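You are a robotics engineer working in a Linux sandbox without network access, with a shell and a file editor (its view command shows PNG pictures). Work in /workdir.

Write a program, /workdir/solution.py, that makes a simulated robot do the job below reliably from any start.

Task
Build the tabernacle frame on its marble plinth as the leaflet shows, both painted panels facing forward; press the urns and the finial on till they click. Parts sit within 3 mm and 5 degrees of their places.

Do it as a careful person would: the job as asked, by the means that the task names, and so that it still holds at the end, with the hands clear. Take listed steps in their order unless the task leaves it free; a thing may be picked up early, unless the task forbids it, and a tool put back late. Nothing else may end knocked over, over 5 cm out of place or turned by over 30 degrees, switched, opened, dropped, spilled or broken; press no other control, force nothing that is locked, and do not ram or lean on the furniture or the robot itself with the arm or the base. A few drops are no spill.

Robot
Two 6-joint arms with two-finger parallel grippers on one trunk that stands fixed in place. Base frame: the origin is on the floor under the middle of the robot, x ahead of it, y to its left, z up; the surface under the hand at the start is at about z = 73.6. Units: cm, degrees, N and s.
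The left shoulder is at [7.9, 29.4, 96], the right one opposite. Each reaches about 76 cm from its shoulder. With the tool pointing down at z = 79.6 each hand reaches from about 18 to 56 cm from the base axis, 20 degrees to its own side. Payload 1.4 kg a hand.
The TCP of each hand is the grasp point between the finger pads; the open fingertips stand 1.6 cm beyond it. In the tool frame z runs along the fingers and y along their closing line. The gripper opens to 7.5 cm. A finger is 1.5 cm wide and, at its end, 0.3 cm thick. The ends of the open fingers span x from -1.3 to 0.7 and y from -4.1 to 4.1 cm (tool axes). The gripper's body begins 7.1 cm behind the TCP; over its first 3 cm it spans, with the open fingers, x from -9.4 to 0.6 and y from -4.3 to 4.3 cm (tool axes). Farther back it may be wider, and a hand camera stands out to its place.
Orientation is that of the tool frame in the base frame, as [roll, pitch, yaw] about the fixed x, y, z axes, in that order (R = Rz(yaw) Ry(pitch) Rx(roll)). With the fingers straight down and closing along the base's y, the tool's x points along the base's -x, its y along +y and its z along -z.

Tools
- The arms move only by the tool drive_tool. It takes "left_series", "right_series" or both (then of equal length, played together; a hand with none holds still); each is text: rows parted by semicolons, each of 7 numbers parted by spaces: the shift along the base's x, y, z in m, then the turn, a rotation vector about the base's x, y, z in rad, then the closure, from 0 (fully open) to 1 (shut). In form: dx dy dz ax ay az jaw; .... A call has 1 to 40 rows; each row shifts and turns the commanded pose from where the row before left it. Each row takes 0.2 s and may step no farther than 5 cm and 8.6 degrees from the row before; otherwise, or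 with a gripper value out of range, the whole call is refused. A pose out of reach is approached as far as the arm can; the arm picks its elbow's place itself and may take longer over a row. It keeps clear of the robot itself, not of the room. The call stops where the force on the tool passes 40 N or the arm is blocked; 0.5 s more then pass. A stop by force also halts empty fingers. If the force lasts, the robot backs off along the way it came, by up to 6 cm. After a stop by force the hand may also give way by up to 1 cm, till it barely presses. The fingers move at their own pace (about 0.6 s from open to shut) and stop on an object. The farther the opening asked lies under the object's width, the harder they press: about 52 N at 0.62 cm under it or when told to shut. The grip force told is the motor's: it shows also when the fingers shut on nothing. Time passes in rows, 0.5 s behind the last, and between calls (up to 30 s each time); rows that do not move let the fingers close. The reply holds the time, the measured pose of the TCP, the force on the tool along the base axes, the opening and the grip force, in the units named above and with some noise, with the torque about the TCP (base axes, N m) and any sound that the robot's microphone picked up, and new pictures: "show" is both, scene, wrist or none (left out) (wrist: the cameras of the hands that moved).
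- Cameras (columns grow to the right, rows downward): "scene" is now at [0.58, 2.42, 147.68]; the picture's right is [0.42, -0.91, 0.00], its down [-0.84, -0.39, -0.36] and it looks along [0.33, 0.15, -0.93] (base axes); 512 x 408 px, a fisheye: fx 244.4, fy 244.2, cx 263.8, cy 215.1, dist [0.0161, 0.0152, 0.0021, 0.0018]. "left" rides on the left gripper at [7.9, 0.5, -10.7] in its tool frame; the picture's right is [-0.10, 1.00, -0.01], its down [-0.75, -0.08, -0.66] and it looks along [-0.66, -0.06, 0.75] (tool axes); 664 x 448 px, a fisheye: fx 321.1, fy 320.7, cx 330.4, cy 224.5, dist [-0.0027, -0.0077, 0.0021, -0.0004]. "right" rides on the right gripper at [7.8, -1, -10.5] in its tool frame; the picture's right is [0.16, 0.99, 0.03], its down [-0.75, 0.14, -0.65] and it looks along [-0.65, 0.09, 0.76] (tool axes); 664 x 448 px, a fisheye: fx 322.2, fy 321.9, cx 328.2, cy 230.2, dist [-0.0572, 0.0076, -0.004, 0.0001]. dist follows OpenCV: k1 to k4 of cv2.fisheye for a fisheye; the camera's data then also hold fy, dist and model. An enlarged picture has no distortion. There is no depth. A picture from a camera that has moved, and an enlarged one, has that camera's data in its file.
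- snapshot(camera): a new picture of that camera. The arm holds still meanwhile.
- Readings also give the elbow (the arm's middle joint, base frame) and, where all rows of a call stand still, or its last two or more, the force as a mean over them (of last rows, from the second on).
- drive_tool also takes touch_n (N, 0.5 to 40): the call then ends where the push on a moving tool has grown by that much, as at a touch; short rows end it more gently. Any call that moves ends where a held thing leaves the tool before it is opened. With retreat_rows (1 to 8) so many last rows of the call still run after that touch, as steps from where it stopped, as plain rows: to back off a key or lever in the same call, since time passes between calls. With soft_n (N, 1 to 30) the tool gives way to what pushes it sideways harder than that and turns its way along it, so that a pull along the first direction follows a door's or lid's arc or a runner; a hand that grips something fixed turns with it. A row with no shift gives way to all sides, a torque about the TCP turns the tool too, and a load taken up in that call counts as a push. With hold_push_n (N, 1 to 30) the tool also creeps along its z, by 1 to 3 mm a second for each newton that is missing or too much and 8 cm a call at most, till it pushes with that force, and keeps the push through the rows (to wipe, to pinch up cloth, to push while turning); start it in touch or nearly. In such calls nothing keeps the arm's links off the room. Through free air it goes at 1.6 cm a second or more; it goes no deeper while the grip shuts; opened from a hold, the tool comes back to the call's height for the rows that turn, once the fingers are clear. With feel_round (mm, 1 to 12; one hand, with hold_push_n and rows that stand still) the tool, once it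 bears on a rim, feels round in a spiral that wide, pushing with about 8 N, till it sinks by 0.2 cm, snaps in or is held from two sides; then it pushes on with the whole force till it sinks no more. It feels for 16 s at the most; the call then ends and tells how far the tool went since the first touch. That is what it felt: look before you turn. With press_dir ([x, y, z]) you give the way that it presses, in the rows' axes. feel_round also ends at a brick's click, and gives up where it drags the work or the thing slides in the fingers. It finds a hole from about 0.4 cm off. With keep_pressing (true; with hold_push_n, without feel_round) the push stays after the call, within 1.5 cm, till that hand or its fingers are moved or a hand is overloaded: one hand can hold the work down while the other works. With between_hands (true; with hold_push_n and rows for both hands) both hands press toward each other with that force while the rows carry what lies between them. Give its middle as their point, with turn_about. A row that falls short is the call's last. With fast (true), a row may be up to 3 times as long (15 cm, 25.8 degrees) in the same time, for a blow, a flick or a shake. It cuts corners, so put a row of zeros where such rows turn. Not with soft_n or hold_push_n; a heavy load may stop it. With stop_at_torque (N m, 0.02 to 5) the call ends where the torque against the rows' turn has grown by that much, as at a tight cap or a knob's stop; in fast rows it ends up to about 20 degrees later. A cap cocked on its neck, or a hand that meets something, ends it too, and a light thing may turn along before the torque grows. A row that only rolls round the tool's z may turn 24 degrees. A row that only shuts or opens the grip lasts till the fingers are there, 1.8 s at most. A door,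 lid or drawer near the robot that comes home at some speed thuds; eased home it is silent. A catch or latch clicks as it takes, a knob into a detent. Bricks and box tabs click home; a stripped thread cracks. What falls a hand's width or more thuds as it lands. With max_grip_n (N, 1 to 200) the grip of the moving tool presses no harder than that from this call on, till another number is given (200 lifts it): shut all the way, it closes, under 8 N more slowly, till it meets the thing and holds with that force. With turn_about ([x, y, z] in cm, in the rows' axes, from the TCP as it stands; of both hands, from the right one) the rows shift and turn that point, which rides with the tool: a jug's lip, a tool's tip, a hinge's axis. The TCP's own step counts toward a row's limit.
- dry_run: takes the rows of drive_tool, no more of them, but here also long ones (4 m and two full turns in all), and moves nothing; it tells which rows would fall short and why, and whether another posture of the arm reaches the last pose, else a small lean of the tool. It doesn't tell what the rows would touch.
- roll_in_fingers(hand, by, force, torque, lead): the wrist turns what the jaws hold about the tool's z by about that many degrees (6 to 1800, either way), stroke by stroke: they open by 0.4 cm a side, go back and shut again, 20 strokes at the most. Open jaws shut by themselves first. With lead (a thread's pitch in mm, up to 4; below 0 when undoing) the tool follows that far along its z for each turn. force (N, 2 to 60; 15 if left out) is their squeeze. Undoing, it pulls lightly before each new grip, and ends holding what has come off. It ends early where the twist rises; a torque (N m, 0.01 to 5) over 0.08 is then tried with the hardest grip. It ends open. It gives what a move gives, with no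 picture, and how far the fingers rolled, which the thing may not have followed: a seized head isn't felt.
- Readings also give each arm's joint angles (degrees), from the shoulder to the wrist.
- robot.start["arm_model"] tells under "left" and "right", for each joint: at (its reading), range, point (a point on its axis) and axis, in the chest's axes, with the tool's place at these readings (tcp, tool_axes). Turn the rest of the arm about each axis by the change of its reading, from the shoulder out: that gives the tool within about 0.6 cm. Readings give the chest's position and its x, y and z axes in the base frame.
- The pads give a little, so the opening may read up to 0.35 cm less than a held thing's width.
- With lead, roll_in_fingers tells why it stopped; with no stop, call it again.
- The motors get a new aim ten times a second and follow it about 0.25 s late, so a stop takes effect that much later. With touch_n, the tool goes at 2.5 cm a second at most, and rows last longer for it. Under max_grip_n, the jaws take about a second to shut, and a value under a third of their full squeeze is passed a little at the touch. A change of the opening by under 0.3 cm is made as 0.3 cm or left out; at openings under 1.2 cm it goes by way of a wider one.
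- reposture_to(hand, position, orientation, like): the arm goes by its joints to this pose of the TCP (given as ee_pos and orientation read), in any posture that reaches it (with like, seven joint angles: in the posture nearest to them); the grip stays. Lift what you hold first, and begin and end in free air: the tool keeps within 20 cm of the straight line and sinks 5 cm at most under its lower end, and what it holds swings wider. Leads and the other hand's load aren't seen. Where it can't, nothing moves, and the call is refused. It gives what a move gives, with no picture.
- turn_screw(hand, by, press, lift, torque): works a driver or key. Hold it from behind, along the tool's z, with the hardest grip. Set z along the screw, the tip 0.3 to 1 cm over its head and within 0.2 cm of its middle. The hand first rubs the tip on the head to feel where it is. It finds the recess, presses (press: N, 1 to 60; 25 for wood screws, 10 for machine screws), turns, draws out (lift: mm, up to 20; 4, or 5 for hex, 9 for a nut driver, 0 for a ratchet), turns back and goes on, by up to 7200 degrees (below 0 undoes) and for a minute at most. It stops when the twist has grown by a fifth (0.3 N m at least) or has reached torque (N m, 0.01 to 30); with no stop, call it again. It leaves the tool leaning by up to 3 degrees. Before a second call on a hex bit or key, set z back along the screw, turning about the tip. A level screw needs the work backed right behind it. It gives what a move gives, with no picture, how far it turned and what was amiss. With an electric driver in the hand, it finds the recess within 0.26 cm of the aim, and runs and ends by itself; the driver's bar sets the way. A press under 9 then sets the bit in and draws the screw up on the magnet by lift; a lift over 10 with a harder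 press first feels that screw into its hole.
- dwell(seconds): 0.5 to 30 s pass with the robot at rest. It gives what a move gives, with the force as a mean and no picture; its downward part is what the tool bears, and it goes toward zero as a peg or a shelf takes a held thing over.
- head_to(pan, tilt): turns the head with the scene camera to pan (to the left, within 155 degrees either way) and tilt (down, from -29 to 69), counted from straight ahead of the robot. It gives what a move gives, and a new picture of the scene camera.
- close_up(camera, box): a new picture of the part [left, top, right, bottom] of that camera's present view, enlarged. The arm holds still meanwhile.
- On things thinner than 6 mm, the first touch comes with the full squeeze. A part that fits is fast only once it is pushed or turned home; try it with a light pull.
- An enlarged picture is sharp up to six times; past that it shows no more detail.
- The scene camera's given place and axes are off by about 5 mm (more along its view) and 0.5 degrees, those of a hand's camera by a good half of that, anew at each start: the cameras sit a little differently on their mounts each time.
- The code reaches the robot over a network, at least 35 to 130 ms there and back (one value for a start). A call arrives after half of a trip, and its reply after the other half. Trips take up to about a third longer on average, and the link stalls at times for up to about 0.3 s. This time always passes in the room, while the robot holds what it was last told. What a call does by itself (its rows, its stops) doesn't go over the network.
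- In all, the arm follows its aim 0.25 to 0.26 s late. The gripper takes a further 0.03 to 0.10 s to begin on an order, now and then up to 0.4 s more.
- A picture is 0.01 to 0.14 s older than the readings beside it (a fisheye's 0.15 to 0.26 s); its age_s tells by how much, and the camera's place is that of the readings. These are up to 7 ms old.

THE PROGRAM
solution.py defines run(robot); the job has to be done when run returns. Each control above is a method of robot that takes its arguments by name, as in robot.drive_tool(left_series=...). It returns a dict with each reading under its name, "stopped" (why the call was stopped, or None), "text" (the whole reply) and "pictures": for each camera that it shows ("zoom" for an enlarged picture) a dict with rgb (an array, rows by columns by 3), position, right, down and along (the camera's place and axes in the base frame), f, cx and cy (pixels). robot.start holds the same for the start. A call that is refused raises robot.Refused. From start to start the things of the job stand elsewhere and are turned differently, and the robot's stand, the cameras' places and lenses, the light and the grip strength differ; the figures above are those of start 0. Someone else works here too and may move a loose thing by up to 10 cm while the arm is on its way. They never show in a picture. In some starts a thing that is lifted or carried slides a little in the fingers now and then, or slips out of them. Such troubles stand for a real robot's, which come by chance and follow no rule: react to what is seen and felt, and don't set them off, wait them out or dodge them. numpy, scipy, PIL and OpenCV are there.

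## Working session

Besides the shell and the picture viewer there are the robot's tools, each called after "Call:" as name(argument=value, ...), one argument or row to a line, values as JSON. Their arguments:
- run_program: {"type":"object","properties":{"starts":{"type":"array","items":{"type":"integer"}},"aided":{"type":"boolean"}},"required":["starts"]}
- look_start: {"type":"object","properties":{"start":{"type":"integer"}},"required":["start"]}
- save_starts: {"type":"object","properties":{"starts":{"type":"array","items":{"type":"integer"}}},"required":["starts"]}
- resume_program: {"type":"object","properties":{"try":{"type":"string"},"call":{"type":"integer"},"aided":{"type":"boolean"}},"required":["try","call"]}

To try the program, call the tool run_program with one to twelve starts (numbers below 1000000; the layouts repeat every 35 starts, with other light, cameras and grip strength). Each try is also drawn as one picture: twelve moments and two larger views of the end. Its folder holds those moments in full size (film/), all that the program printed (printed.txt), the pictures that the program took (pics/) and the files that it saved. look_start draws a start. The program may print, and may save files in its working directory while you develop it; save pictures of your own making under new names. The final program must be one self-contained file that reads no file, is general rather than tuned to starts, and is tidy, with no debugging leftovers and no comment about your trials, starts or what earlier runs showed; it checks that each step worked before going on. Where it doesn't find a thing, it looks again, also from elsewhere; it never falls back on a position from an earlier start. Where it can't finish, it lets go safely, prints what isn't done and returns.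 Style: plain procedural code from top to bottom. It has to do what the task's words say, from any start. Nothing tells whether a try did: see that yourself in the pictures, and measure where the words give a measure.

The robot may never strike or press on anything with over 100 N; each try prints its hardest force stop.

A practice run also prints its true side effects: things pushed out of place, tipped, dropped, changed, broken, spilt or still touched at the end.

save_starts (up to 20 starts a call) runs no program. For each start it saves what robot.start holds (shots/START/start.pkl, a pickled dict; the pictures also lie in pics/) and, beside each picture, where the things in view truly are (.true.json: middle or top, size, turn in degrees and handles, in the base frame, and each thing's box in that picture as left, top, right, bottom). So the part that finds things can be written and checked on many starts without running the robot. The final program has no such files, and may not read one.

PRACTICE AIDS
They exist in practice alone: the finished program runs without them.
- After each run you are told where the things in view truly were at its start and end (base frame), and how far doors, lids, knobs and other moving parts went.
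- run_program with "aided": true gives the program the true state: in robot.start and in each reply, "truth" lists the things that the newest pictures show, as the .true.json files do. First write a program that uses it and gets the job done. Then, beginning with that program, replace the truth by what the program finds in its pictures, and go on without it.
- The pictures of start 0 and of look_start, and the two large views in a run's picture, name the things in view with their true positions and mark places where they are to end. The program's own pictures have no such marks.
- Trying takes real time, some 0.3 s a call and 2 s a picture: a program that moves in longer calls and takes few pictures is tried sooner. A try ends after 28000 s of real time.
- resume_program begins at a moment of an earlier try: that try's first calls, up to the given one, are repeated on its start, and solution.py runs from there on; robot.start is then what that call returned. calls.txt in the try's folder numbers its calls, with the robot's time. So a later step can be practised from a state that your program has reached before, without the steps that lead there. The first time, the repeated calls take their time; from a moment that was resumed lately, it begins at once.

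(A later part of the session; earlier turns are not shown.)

```bash
cd /workdir && python tools/sum.py 033
```

```text
033_start20: {12 miss capital} {51 miss capital} {53 miss } apron/l
   [65 Setback: the left arm was stopped in row 7 (left hand): the held thing left the tool; the commanded pose is] {79 miss } +apron/l
   [98 Setback: the left hand is held up](104 m0.95 s0.8) {126 miss } +apron/l apron/l pedes/r(194 m0.94 s0.3)~ pedes/rp************~ sill/l base/r base/l colum/r~ colum/l +lands/r lands/l capit/l +capit/r capit/l friez/l corni/lp~ pedim/l(711 m0.95 s1.3)**~ +finia/r finia/l <802 snap> P9 urn/r <841 snap> P18 urn/l <885 snap> P12 {899 miss }
   [899 The frame is built.] 
  END 899 2735s open []
033_start21: {12 miss } apron/l pedes/l {73 miss } pedes/l pedes/r******** sill/l base/l base/rp
   [266 Setback: the fingers missed the base] {281 miss } base/rp~ colum/r(327 m0.79 s0.3)(331 m0.72 s0.5)(337 m0.66 s0.0)(341 m0.68 s0.0)*~~(348 m0.64 s0.0)*(350 m0.67 s0.0)(352 m0.65 s0.0)(354 m0.65 s0.0)(358 m0.63 s0.0)*(362 m0.63 s0.0)*(366 m0.98 s0.8)*~~ colum/r lands/r* capit/r
   [472 Setback: the frame is not where it was] {494 miss column} {496 miss } +colum/l(508 m0.92 s0.8) colum/l capit/l capit/r friez/l corni/l pedim/l <675 None ['left hand out of reach, approached as far as the ar> finia/r*** <742 snap> P21 +urn/r urn/l <807 snap> P12 urn/r**~ <864 snap> P18 {878 miss }
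   [878 The frame is built.] 
  END 878 2929s open []
033_start22: 
  END 2    5s       d r F 23 [ -4.1  -12.91  38.21] miss [ 0.13  0.06 -0.21] 0.6 [-1.  2.  3.] [ 16. -3
033_start24: 
  END 2    4s       d r F 22 [ -3.73 -11.31  35.71] miss [ 0.03  0.03 -0.24] 0.5 [-0.  1. -2.] [ 15. -3
033_start25: {12 miss } +finia/l apron/l~ pedes/l pedes/rp~ sill/l*******~
   [278 Setback: the sill has fallen off] {288 miss }
   [288 Setback: no hand can bring the sill to its seat] {297 miss }
   [297 Setback: no hand can bring the sill to its seat] {306 miss }
   [306 Setback: no hand can bring the sill to its seat] {315 miss }
   [315 Setback: no hand can bring the sill to its seat] {324 miss }
   [324 Setback: no hand can bring the sill to its seat] {333 miss }
   [333 Setback: no hand can bring the sill to its seat]
   [333 Not done: the sill is not in place; the base is not in place; the base is not in place; the column is not i] 
  END 333 1176s open [('sill', 0, 5, 2), ('base', -7.5, 6.2, 0.8), ('base', 7.5, 6.2, 0.8), ('column', -7
033_start26: {12 miss base} {51 miss base} {53 miss } apron/l pedes/l pedes/l~ sill/l base/l base/rp colum/l colum/l +lands/r(328 m0.95 s0.3) lands/l* capit/l capit/r friez/l corni/l pedim/l finia/l <558 snap> P15 urn/r*(597 m0.90 s0.4)*(600 m0.68 s0.2)(603 m0.68 s0.0)(608 m0.69 s0.0)*(611 m0.64 s0.0)
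   [618 Setback: the urn has fallen off] {628 miss plinth, landscape, sill, cornice, frieze, pediment, apron, column, pedestal, base, urn} {630 miss plinth, sill, cornice, frieze, pediment, column, pedestal, base, urn} {632 miss plinth, sill, cornice, frieze, pediment, column, pedestal, base, urn} {634 miss plinth, sill, cornice, frieze, pediment, column, pedestal, base, urn} {636 miss plinth, sill, cornice, frieze, pediment, pedestal, base, urn} {639 miss plinth, sill, cornice, frieze, pediment, pedestal, base, urn} {641 miss plinth, sill, cornice, frieze, pediment, pedestal, base, urn}
   [641 Setback: the plinth is not in sight] 
  END 642 2353s       d r F 31 [-29.5   -7.14  48.66] miss [ 0.05  0.06 -0.12] 0.7 [-2.  4.  4.] [ 18. -3
033_start27: {12 miss urn} {50 miss urn} {52 miss } apron/l(69 m0.75 s0.4)(73 m0.94 s0.5)(76 m0.99 s0.3)
   [77 Setback: the grip on the apron no longer suits its seat] {102 miss } apron/l pedes/l pedes/rp sill/l base/l
   [233 Setback: the grip on the base no longer suits its seat] {257 miss } base/l base/l colum/l colum/r lands/l(394 m0.99 s0.9)(397 m0.98 s0.6) capit/l
   [418 Setback: the fingers missed the capital] {432 miss } capit/l capit/r* friez/l corni/l pedim/l(563 m0.81 s0.5)(567 m0.95 s0.5) finia/r <613 snap> P12 urn/r <653 snap> P15 +urn/r urn/l <707 snap> P9 {721 miss }
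   [721 The frame is built.] 
  END 721 2308s open []
033_start28: {12 miss urn} {49 miss urn} {51 miss } apron/l pedes/l~ pedes/r***~ sill/l base/l base/r colum/l colum/r*** lands/r~ capit/l capit/r friez/l corni/lp pedim/lp* finia/l <570 snap> P18 +urn/r urn/l <629 snap> P12 +urn/r urn/r <697 snap> P18 {711 miss }
   [711 The frame is built.] 
  END 711 2414s open []
033_start30: 
  END 2    5s       d r F 23 [ 1.03 22.59 39.24] miss [ 0.29  0.04 -0.16] 0.6 [ 1. -1. -1.] [ 16. -34.
033_start31: {12 miss base} {50 miss base} {52 miss } +apron/r(66 m0.98 s0.5) apron/l** pedes/l**** pedes/r sill/l base/l**** +lands/r(362 m0.92 s0.7) base/r colum/r colum/r lands/r capit/l capit/r +friez/l friez/r +corni/l corni/r pedim/lp finia/r(711 m0.90 s0.6)~ <737 snap> P9 urn/l** <818 snap> P12 urn/r***~ <880 snap> P15 {894 miss }
   [894 The frame is built.] 
  END 894 2808s open []
033_start32: {12 miss } +apron/r apron/l pedes/r*~ pedes/rp sill/r base/l base/r colum/r~ colum/r lands/r*
   [366 Setback: the landscape has fallen off] {376 miss landscape} {378 miss landscape} {381 miss landscape} {384 miss landscape} {387 miss landscape} {390 miss landscape} {393 miss }
   [395 Setback: the painted side of the landscape is not clear] {405 miss landscape} {407 miss landscape} {410 miss landscape} {413 miss landscape} {416 miss landscape} {419 miss landscape} {421 miss landscape}
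   [421 Setback: the landscape is not in sight] {431 miss landscape} {433 miss }
   [436 Setback: the painted side of the landscape is not clear] {446 miss landscape} {448 miss }
   [451 Setback: the painted side of the landscape is not clear] {461 miss landscape} {463 miss }
   [466 Setback: the painted side of the landscape is not clear] {476 miss landscape} {478 miss landscape} {481 miss }
   [484 Setback: the painted side of the landscape is not clear]
   [485 Not done: the landscape is not in place; the capital is not in place; the capital is not in place; the frie] 
  END 485 1614s open [('landscape', 0, 5.4, 0.8), ('capital', -7.5, 17, 2.5), ('capital', 7.5, 17, 2.5),
033_start33: 
  END 2    4s       d r F 22 [-3.   -9.93 35.21] miss [ 0.11  0.18 -0.39] 1.1 [ 0. -1. -1.] [ 15. -35.
```

```bash
cd /workdir && cat src/80_plan.py src/82_stock.py
```

```text
# ---------------------------------------------------------------- choosing grips

# The leaflet's steps after the plinth: kind, place along the plinth, height of its foot,
# and how far it slides down onto its seat.
STEPS = [[('apron', 0, 1.4, 0.6)], [('pedestal', end * SPAN, 2, 1.2) for end in ENDS], [('sill', 0, 5, 2)],
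         [('base', end * SPAN, 6.2, 0.8) for end in ENDS], [('column', end * SPAN, 7.8, 0.9) for end in ENDS],
         [('landscape', 0, 5.4, 0.8)], [('capital', end * SPAN, 17, 2.5) for end in ENDS], [('frieze', 0, 18.6, 0.9)],
         [('cornice', 0, 20.8, 1.9)], [('pediment', 0, 21.8, 0.8)],
         [('finial', 0, 25.4, 0.9)], [('urn', end * URN_SPAN, 21.8, 0.9) for end in ENDS]]

# A capital is let go this far up its peg, as the landscape leaves the fingers no room lower down.
SLIDE = {'capital': 1.1}

ONE_WAY, TWO_WAYS, FOUR_WAYS, ALL_ROUND = ([yaw * Z for yaw in range(0, 360, step)] for step in (360, 180, 90, 30))

# Where the fingers can pinch each kind: x, z, the height of the face below, the width,
# the turns of the closing line from y, and how much less that pinch is liked.
PINCHES = {
    'plinth': [(SPAN, 2.6, 2, 1.25, FOUR_WAYS, 0)],
    'apron': [(x, 2.5, 0, 0.8, TWO_WAYS, abs(x) / 3) for x in (0, -3.8, 3.8)],
    'landscape': [(x, z, 0, 1, TWO_WAYS, abs(x) / 3) for x in (0, -3.8, 3.8) for z in (11.7, 8)],
    'sill': [(x, 0.6, 0, 5.2, TWO_WAYS if x else ONE_WAY, x / 2) for x in (0, 4, 8)],
    'cornice': [(x, 0.55, 0, 5.6, TWO_WAYS if x else ONE_WAY, x / 2) for x in (0, 4, 8)]
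    + [(TENON_SPAN, 1.45, 1, 0.8, FOUR_WAYS, 10)],
    'frieze': [(x, 1.2, 0, 3.8, TWO_WAYS if x else ONE_WAY, x / 2) for x in (0, 3.5, 7)]
    + [(URN_SPAN, 3.1, 2.2, 0.8, ALL_ROUND, 20)],
    'pediment': [(0, 1.9, 0, 2.4, ONE_WAY, 0), (3, 1.3, 0, 2.4, TWO_WAYS, 1), (5.4, 0.6, 0, 2.4, TWO_WAYS, 20),
                 (0, 4.05, 3.6, 0.8, ALL_ROUND[:6], 12)],
    'column': [(0, z, 0, 2.12 - 0.03 * z, ONE_WAY, abs(z - 6) / 4) for z in (8, 6, 3.5)],
    'pedestal': [(0, 1.9, 0, 3.8, ONE_WAY, 0), (0, 3.9, 3, 0.8, [yaw * Z for yaw in range(0, 90, 15)], 5)],
    'capital': [(0, 1.2, 0, 3, ONE_WAY, 0)],
    'base': [(0, 0.6, 0, 3.04, ONE_WAY, 0), (0, 2.05, 1.6, 0.8, ONE_WAY, 8)],
    'urn': [(0, 2.2, 0, 2.38, ONE_WAY, 0), (0, 1.75, -9, 3.5, [90 * X, -90 * X], 8)],
    'finial': [(0, 1.4, 0, 2, ONE_WAY, 0), (0, 1.48, -9, 2.97, [90 * X, -90 * X], 8)],
}
SLOPES = [*range(-180, 180, 10), -55, -45, 45, 55]
PANELS, PRESSED = ('apron', 'landscape'), ('urn', 'finial')

# Some parts can be taken askew by up to three times these turns; they right themselves between the pads.
SLANTS = {'apron': 7 * X, 'landscape': 7 * X, 'capital': 7 * Z, 'pedestal': 7 * Z, 'base': 5.5 * X,
          'pediment': 7 * Z, 'urn': 7 * X, 'finial': 7 * X}
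BACK_OFF, LIFT = 4.5, 3.5
HARDEST_PUSH = 30


def opening_for(width):
    return np.clip(1.15 * width + 1.1, 2.8, FULL_OPENING)


def grips(kind, form, scale):
    """Tool poses in a part's frame, with their widths and costs."""
    found, part = [], {'shape': form, 'pose': np.eye(4)}
    for x, z, ledge, width, spins, cost in PINCHES[kind]:
        shallow = z - ledge < 1
        slopes = [slope for slope in SLOPES if abs(slope) <= (0 if ledge < 0 else 60 if ledge else 180)]
        for spin, slope, short in itertools.product(spins, slopes, [1.25] if shallow else [0, 0.7, 1.25]):
            tool = shift([x * scale, 0, z * scale]) @ turn(spin) @ turn(slope * Y) @ DOWN @ shift(-short * Z)
            finger = placed_balls(tool, FINGER)
            too_low = max(ledge * scale + 0.15 - (finger[:, 2] - finger[:, 3]).min(), 0) if abs(slope) <= 50 else 0
            if too_low < 0.45 and gaps(placed_balls(tool, PALM), [part], 1).min() > 0.3:
                found.append((shift(too_low * Z) @ tool, width * scale, cost + (short + too_low - 0.6 * shallow) ** 2))
    return [np.array(column) for column in zip(*found)]


def symmetries(kind):
    return hinge(0 * Z, 2, np.arange(0, 360, 360 / (FOLDS[kind] or 24)))


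def approaches(tools):
    """The poses that a tool passes just before and after it grips or lets go."""
    return np.stack([tools, shift(LIFT / 2 * Z) @ tools, shift(LIFT * Z) @ tools,
                     tools @ shift(-BACK_OFF / 2 * Z), tools @ shift(-BACK_OFF * Z)], -3)


def tool_costs(arm, tools, opening, things, floor):
    """How awkward these tool poses are for an arm to grip or let go in; infinite where it cannot."""
    costs = np.full(len(tools), np.inf)
    hand = hand_balls(arm, opening)
    above_floor = (tools[:, 2, :3] @ hand[:, :3].T + tools[:, 2, 3:] - 1.2 * hand[:, 3]).min(1) > floor
    usable = np.flatnonzero(above_floor & (tools[:, 2, 2] < 0.2) & (np.abs(tools[:, 2, 1]) < 0.6))
    usable = usable[joints_for(arm, tools[usable])[1] > 2]
    joints, room = joints_for(arm, approaches(tools[usable]))
    room = np.minimum(room, 2 * wrist_reach(arm, joints) - 13).min(1)
    usable, joints, room = usable[room > 2], joints[room > 2], room[room > 2]
    if len(usable):
        balls = arm_balls(arm, joints.reshape(-1, 6), opening)
        apart, margins = arm_gaps(arm, balls, things, 1.8), np.clip(0.25 * balls[:, 3:, 3], 0.1, 0.6)
        least, spare = (gap.reshape(len(usable), -1).min(1) for gap in (apart - margins / 2, apart - margins))
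        sight, bend = tools[usable, :3, :3] @ -arm['mount'][:3, 3], joints[..., 2].min(1) - arm['crook']
        tight = np.where(least > 0, 2.5 * np.maximum(1.2 - spare, 0) ** 2 + 40 * np.maximum(-spare, 0), np.inf)
        strained = 16 * np.exp(-room / 4) + (np.maximum(30 - bend, 0) / 8) ** 2 + (joints[:, 0, 4] / 50 - 1.8) ** 2
        tilted = angle(sight, -Z) / 90 + (angle(tools[usable, :3, 2], -Z) / 55) ** 2 + 6 * np.abs(tools[usable, 2, 1])
        costs[usable] = tight + strained + tilted
    return costs


def grip_table(world, part, at, choices, slants=(0,), offsets=(0,)):
    """For each arm and each of the grips, its cost on a part in this pose, and the tool pose that has it."""
    upright, widths, _ = choices
    variants = []
    for slant, offset in itertools.product(slants, offsets):
        askew = turn(slant * SLANTS.get(part['kind'], Z)) @ upright
        askew[:, :3, 3] = upright[:, :3, 3] + offset * askew[:, :3, 1]
        variants += [(at @ turned_round @ askew, 2 * abs(slant) + slant ** 2 + 10 * abs(offset))
                     for turned_round in symmetries(part['kind'])]
    tools, extra = map(np.array, zip(*variants))
    mat = world['mat']
    floor = min(mat['pose'][2, 3], moved(at, part['shape']['corners'])[:, 2].min())
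    things = obstacles(world, part, world['table'], mat if floor > mat['pose'][2, 3] - 0.1 else None)
    costs = np.zeros((2, *tools.shape[:2])) + extra[:, None]
    for (side, arm), width in itertools.product(enumerate(world['arms']), set(widths.round(1))):
        some = widths.round(1) == width
        found = tool_costs(arm, tools[:, some].reshape(-1, 4, 4), opening_for(width), things, floor)
        costs[side][:, some] += found.reshape(len(tools), -1)
    return costs.min(1), tools[costs.argmin(1), np.arange(len(widths))]


def free_places(world, part, count, rests, shunned=()):
    """Poses in which a part can lie on the mat with room around it; those between the arms come first."""
    form, mat = part['shape'], world['mat']
    spots = moved(mat['pose'], world['scale'] * np.mgrid[-46:47:2, -22:8:2, 0:1].reshape(3, -1).T)
    half = np.where(form['size'] == form['size'].max(), form['size'] / 2 - 1, 0)
    for rest in rests:
        folds = FOLDS[part['kind']] if abs(turn(rest)[2, 2]) > 0.99 else 1
        for yaw in np.arange(0, 360 / folds, 30) if folds else [0]:
            axes = (turn(yaw * Z) @ turn(rest))[:3, :3]
            balls = table((spots[:, None] + np.linspace(-half, half, 7) @ axes.T * [1, 1, 0]).reshape(-1, 3) + Z, 2)
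            room = np.minimum(gaps(balls, without(blockers(world), part, mat), 6), -beyond_mat(world, balls[:, :3]).max(1))
            room = np.minimum(room, gaps(balls, shunned, 20) - 10).reshape(len(spots), -1).min(1)
            worth = np.where(room > 2, room - 0.4 * cdist(spots, [arm['foot'] for arm in world['arms']]).max(1), -np.inf)
            for _ in range(count):
                if np.isfinite(worth.max()):
                    spot = spots[worth.argmax()]
                    worth[length(spots - spot) < 13] = -np.inf
                    yield settled(world, form, axes, spot)


def pick_table(world, part):
    """The grip table of a part where it lies; in a tight spot the fingers may also come down off centre."""
    slants = range(-3, 4) if part['kind'] in SLANTS else (0,)
    for offsets in ((0,), (-0.4, 0, 0.4)):
        costs, tools = grip_table(world, part, part['pose'], world['grips'][part['kind']], slants, offsets)
        if costs.min() < 6:
            break
    return costs, tools


def grudges(world, tools):
    """Added costs for tool poses like those that went wrong."""
    costs = np.zeros(tools.shape[:-2])
    for failed in world['failures']:
        apart = (tools - failed)[..., :3, :] / [0.5, 0.5, 0.5, 3]
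        costs += 8 * np.exp(-(apart ** 2).sum((-2, -1)))
    return costs


def plan_move(world, part, goals):
    """The cheapest way to bring a part to one of the goals, by way of the mat if need be: its first carry."""
    choices = world['grips'][part['kind']]
    places = [part['pose'], *goals]
    tables = [pick_table(world, part)] + [grip_table(world, part, at, choices) for at in goals]
    if not goals or np.isinf(tables[0][0]).all() or all(np.isinf(costs).all() for costs, _ in tables[1:]):
        return None
    for count, rests, enough in ((0, [], 18), (2, [0 * X], 30), (5, RESTS[part['kind']], np.inf)):
        for at in free_places(world, part, count, rests):
            places.append(at)
            tables.append(grip_table(world, part, at, choices))
        costs = np.array([costs + grudges(world, tools) + choices[2] / 2 + 3 for costs, tools in tables])
        carries = np.array([(row + costs).min((1, 2)) for row in costs])
        total, after, _ = dijkstra(np.where(np.isfinite(carries), carries, 0), indices=range(1, len(goals) + 1),
                                   return_predecessors=True, min_only=True)
        if total[0] < enough:
            both = costs[0] + costs[after[0]]
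            side, grip = np.unravel_index(both.argmin(), both.shape)
            return {'part': part, 'cost': total[0], 'arm': world['arms'][side], 'width': choices[1][grip],
                    'tool': tables[0][1][side, grip], 'grip': choices[0][grip], 'final': after[0] <= len(goals),
                    'place': tables[after[0]][1][side, grip] @ inverse(choices[0][grip])}
    return None


def loose_parts(world, kind=None):
    return [part for part in world['parts'] if 'seat' not in part and kind in (None, part['kind'])]


def plan_aside(world, part, shunned):
    """A carry that takes a part well away from some things."""
    move = plan_move(world, part, list(free_places(world, part, 4, RESTS[part['kind']][:1], shunned)))
    return move and dict(move, final=False)


def plan_clearing(world, part, goals, depth=2):
    """A carry that takes away a neighbour that keeps the hands from a part or from its goal."""
    ends = [dict(part, pose=at) for at in (part['pose'], *goals)]
    near = [other for other in without(loose_parts(world), part)
            if gaps(table(middle_of(other), other['shape']['radius']), ends, 13) < 12]
    for group in itertools.chain(*(itertools.combinations(near, count) for count in (1, 2, 3))):
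        cleared = dict(world, parts=without(world['parts'], *group))
        tables = [pick_table(cleared, part)] + [grip_table(cleared, part, at, world['grips'][part['kind']]) for at in goals]
        if all(np.isfinite(costs).any() for costs, _ in tables):
            for other in group:
                move = plan_aside(world, other, ends) or (depth > 1 and plan_clearing(world, other, [], depth - 1))
                if move:
                    return move
    return None


def plan_rescue(world):
    """A carry that takes a part from where the rising frame would keep the hands from it."""
    plinth, seats = the_plinth(world), open_seats(world)
    for part in loose_parts(world):
        if not part.get('free') and length(middle_of(part) - middle_of(plinth)) < 28:
            earlier = seats[:max(k for k, seat in enumerate(seats) if seat[0] == part['kind'])]
            frame = [{'shape': world['shapes'][seat[0]], 'pose': seat_pose(world, seat)} for seat in earlier]
            now, then = (pick_table(dict(world, parts=frame_parts(world) + more), part)[0].min() for more in ([], frame))
            part['free'] = not then > now + 6
            move = not part['free'] and plan_aside(world, part, [plinth])
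            if move:
                return move
    return None


def plan_step(world, seat):
    """The next carry toward filling a seat."""
    parts, goal = loose_parts(world, seat[0]), shift(SLIDE.get(seat[0], 0) * Z) @ seat_pose(world, seat)
    for plan in (plan_move, plan_clearing):
        moves = list(filter(None, (plan(world, part, [goal]) for part in parts)))
        if moves:
            return min(moves, key=lambda move: move['cost'])
    raise Setback('no hand can bring the %s to its seat' % seat[0])


def plan_press(world, part):
    """The arm and the tool pose in which the joints bend least under a push on a seated part."""
    tools, widths, _ = world['grips'][part['kind']]
    lowest = (placed_balls(tools, FINGER) @ [0, 0, 1, -1]).min(1)
    tools = tools[(widths == widths[0]) & (lowest > 0.65) & (lowest < 1.4)]
    tools = np.vstack(part['pose'] @ symmetries(part['kind'])[:, None] @ tools)
    options = []
    for arm in world['arms']:
        joints = joints_for(arm, tools)[0]
        lead = HARDEST_PUSH * overdrive(arm, joints, part['pose'][:3, 3])
        beyond = np.maximum(joints + lead - arm['limits'][:, 1] + 2, 0).max(1)
        costs = tool_costs(arm, tools, opening_for(widths[0]), obstacles(world, part), 0)
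        costs += np.abs(lead[:, 3:]).max(1) / 2 + beyond + grudges(world, tools)
        options.append((-costs.min(), arm, tools[costs.argmin()], widths[0]))
    if np.isinf(best(options)[0]):
        raise Setback('no hand can press the %s' % part['kind'])
    return best(options)[1:]

# ---------------------------------------------------------------- keeping track of the parts

CLOSE_FIT = (0.3, 0.2, 0.15, 0.1, 0.06, 0.04)
ROUGH_LEVEL = 74.5


def frame_parts(world):
    return [part for part in world['parts'] if 'seat' in part]


def the_plinth(world):
    """The plinth, with its front taken to be the long side that is nearer to the robot."""
    for plinth in loose_parts(world, 'plinth'):
        plinth['seat'] = ('plinth', 0, 0, 0)
        if plinth['pose'][:3, 1] @ world['rearward'] < 0:
            plinth['pose'] = plinth['pose'] @ turn(180 * Z)
        world['rearward'] = plinth['pose'][:3, 1]
    return next(part for part in world['parts'] if part['kind'] == 'plinth')


def seat_pose(world, seat):
    return the_plinth(world)['pose'] @ shift(world['scale'] * (seat[1] * X + seat[2] * Z))


def see_frame(world, view, spreads=CLOSE_FIT[2:]):
    """Refit what is built so far as one; tells whether the view bears it out."""
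    frame = frame_parts(world)
    free = freedom(frame, middle_of(the_plinth(world)), [spreads[0], spreads[0], 0.001], [0.01, 0.01, 4 * spreads[0]])
    fit([view], frame, blockers(world), [free], spreads)
    matched, shown = agreement([view], frame, blockers(world))
    return matched > 0.5 or shown < 100


def still_there(world, view, part):
    """Refit a loose part, widely only where that fits clearly better; tells whether the view bears it out."""
    before, tried = part['pose'], []
    for doubt, handicap in ((0.2, 0), (1, 0.1)):
        part['pose'] = before
        fit([view], [part], blockers(world), [resting_freedom(world, part, doubt)], CLOSE_FIT)
        matched, shown = agreement([view], [part], blockers(world))
        tried.append((matched - handicap, shown, part['pose']))
    matched, shown, part['pose'] = best(tried)
    if likeness(world, [view], part, without(blockers(world), part)) > 0.4 or (matched > 0.75 and shown > 15):
        return True
    part['pose'] = before
    return False


def forget(world, part):
    world['parts'], world['ghosts'] = without(world['parts'], part), world['ghosts'] + [part]


def forget_gone(world, view, parts):
    """Forget those of the parts that a view shows not to be there, but keep clear of their places for a while."""
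    for part in sorted(parts, key=lambda part: length(middle_of(part) - eye_of(view))):
        matched, shown = agreement([view], [part], blockers(world))
        if shown > 25 and matched < 0.55 and not still_there(world, view, part):
            forget(world, part)


def follow_mat(world, view):
    """Should the mat have slid, move all that is on it along."""
    mat, things = world['mat'], blockers(world)
    trial = dict(mat)
    fit([view], [trial], without(things, mat), [freedom([trial], mat['pose'][:3, 3], [3, 3, 0.001], [0.001, 0.001, 4])],
        np.geomspace(2.5, 0.05, 14))
    if agreement([view], [trial], without(things, mat))[0] > agreement([view], [mat], without(things, mat))[0] + 0.1:
        slide = trial['pose'] @ inverse(mat['pose'])
        for thing in world['parts'] + [mat, world['racks'], world['easel']]:
            thing['pose'] = slide @ thing['pose']


def take_stock(world):
    """With the arms out of the way, forget the parts that are not where they were, and find them anew."""
    for arm in world['arms']:
        park(world, arm)
    view = survey(world, world['mat']['pose'][2, 3])
    follow_mat(world, view)
    frame = sorted(frame_parts(world), key=lambda part: part['seat'][2])
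    if frame and not see_frame(world, view, CLOSE_FIT):
        for reach, yaws in ((12, range(-90, 90, 4)), (2, range(-4, 5))):
            slide_into_line(view, frame, without(blockers(world), *frame), reach, yaws)
        see_frame(world, view, CLOSE_FIT)
    forget_gone(world, view, world['parts'])
    world['ghosts'] = []
    find_parts(world, view)
    search(world, view)


def search(world, view):
    """Look with the hands for missing parts, first where the scene camera cannot see."""
    spots = moved(world['mat']['pose'], world['scale'] * np.mgrid[-52:53:2, -26:17:2, 1:2].reshape(3, -1).T)
    spots = spots[gaps(table(spots, 0), world['parts'] + world['fixtures'], 2) > 1]
    wanted = np.ones(len(spots))
    wanted[visible(view, spots, blockers(world))] = 0.02
    for _ in range(6):
        if not missing_kinds(world):
            break
        together = cdist(spots, spots) < 7
        group = np.flatnonzero(together[(together @ wanted).argmax()])
        group = group[wanted[group] > wanted[group].max() / 2]

        def slant(joints, eyes):
            return angle(eyes - spots[group].mean(0), Z) / 20 + world['chance'].uniform(0, 1, len(eyes))

        options = [(*viewpoint(world, arm, spots[group], (24, 32), slant, 3), arm) for arm in world['arms']]
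        _, joints, arm = min(options, key=lambda option: option[0])
        wanted[group] *= 0.5
        if joints is not None:
            park(world, other_arm(world, arm))
            travel(world, arm, joints)
            view = look(world, arm)
            find_parts(world, view)
            wanted[visible(view, spots, blockers(world))] *= 0.3


def painted_side(world, view, panel):
    """Above 0 where a view bears out which side of a panel is painted, below 0 where it shows the reverse."""
    paint_maps(world, view)
    votes = 0
    for sense in (1, -1):
        trial = dict(panel, pose=panel['pose'] @ turn(90 * (1 - sense) * Z))
        points, paints = seen_skin(view, trial, blockers(world))
        yellowness = sample(view['tones'], project(view, points[paints != GOLD]))[:, 2] - view['camera']['grey'][1]
        votes += sense * np.clip((0.12 - yellowness) / 0.2, -1, 1).sum()
    return votes


def check_face(world, panel):
    """Look at a panel's face to be sure which side is painted."""
    spot = moved(panel['pose'], 0.85 * panel['shape']['size'][2] * Z)
    points = spot + np.outer((-3, 0, 3), panel['pose'][:3, 0])

    def slant(joints, eyes):
        return world['chance'].uniform(0, 1, len(eyes)) + 8 * (1 - np.abs(unit(eyes - spot) @ panel['pose'][:3, 1]))

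    options = [(*viewpoint(world, arm, points, (22, 30), slant, 3, [panel]), arm) for arm in world['arms']]
    _, joints, arm = min(options, key=lambda option: option[0])
    if joints is not None:
        park(world, other_arm(world, arm))
        travel(world, arm, joints)
        view = look(world, arm)
        votes = painted_side(world, view, panel)
        panel['pose'] = panel['pose'] @ turn(180 * (votes < 0) * Z)
        panel['faced'] = abs(votes) > 15 and still_there(world, view, panel)
    if not panel.get('faced'):
        raise Setback('the painted side of the %s is not clear' % panel['kind'])


def get_bearings(world, pan):
    """With the arms raised, find the mat and the parts, and learn the arms' errors."""
    robot = world['robot']
    picture = robot.head_to(pan=pan, tilt=62)['pictures']['scene']
    world['parts'], world['scene'] = [], {'pose': camera_pose(picture), 'grey': np.zeros(2, np.float32)}
    world['overview'] = make_view(picture, world['scene'])
    view = survey(world, ROUGH_LEVEL)
    if not find_mat(world, view, ROUGH_LEVEL):
        raise Setback('the mat is not in sight')
    find_parts(world, view)
    for arm in world['arms']:
        arm['sightings'] = []
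        locate_hand(world, arm, robot.start['pictures'][arm['name']])
        try:
            learn_arm(world, arm)
        finally:
            park(world, arm)
    learn_scale(world)
    world['grips'] = {kind: grips(kind, world['shapes'][kind], world['scale']) for kind in PINCHES}
```

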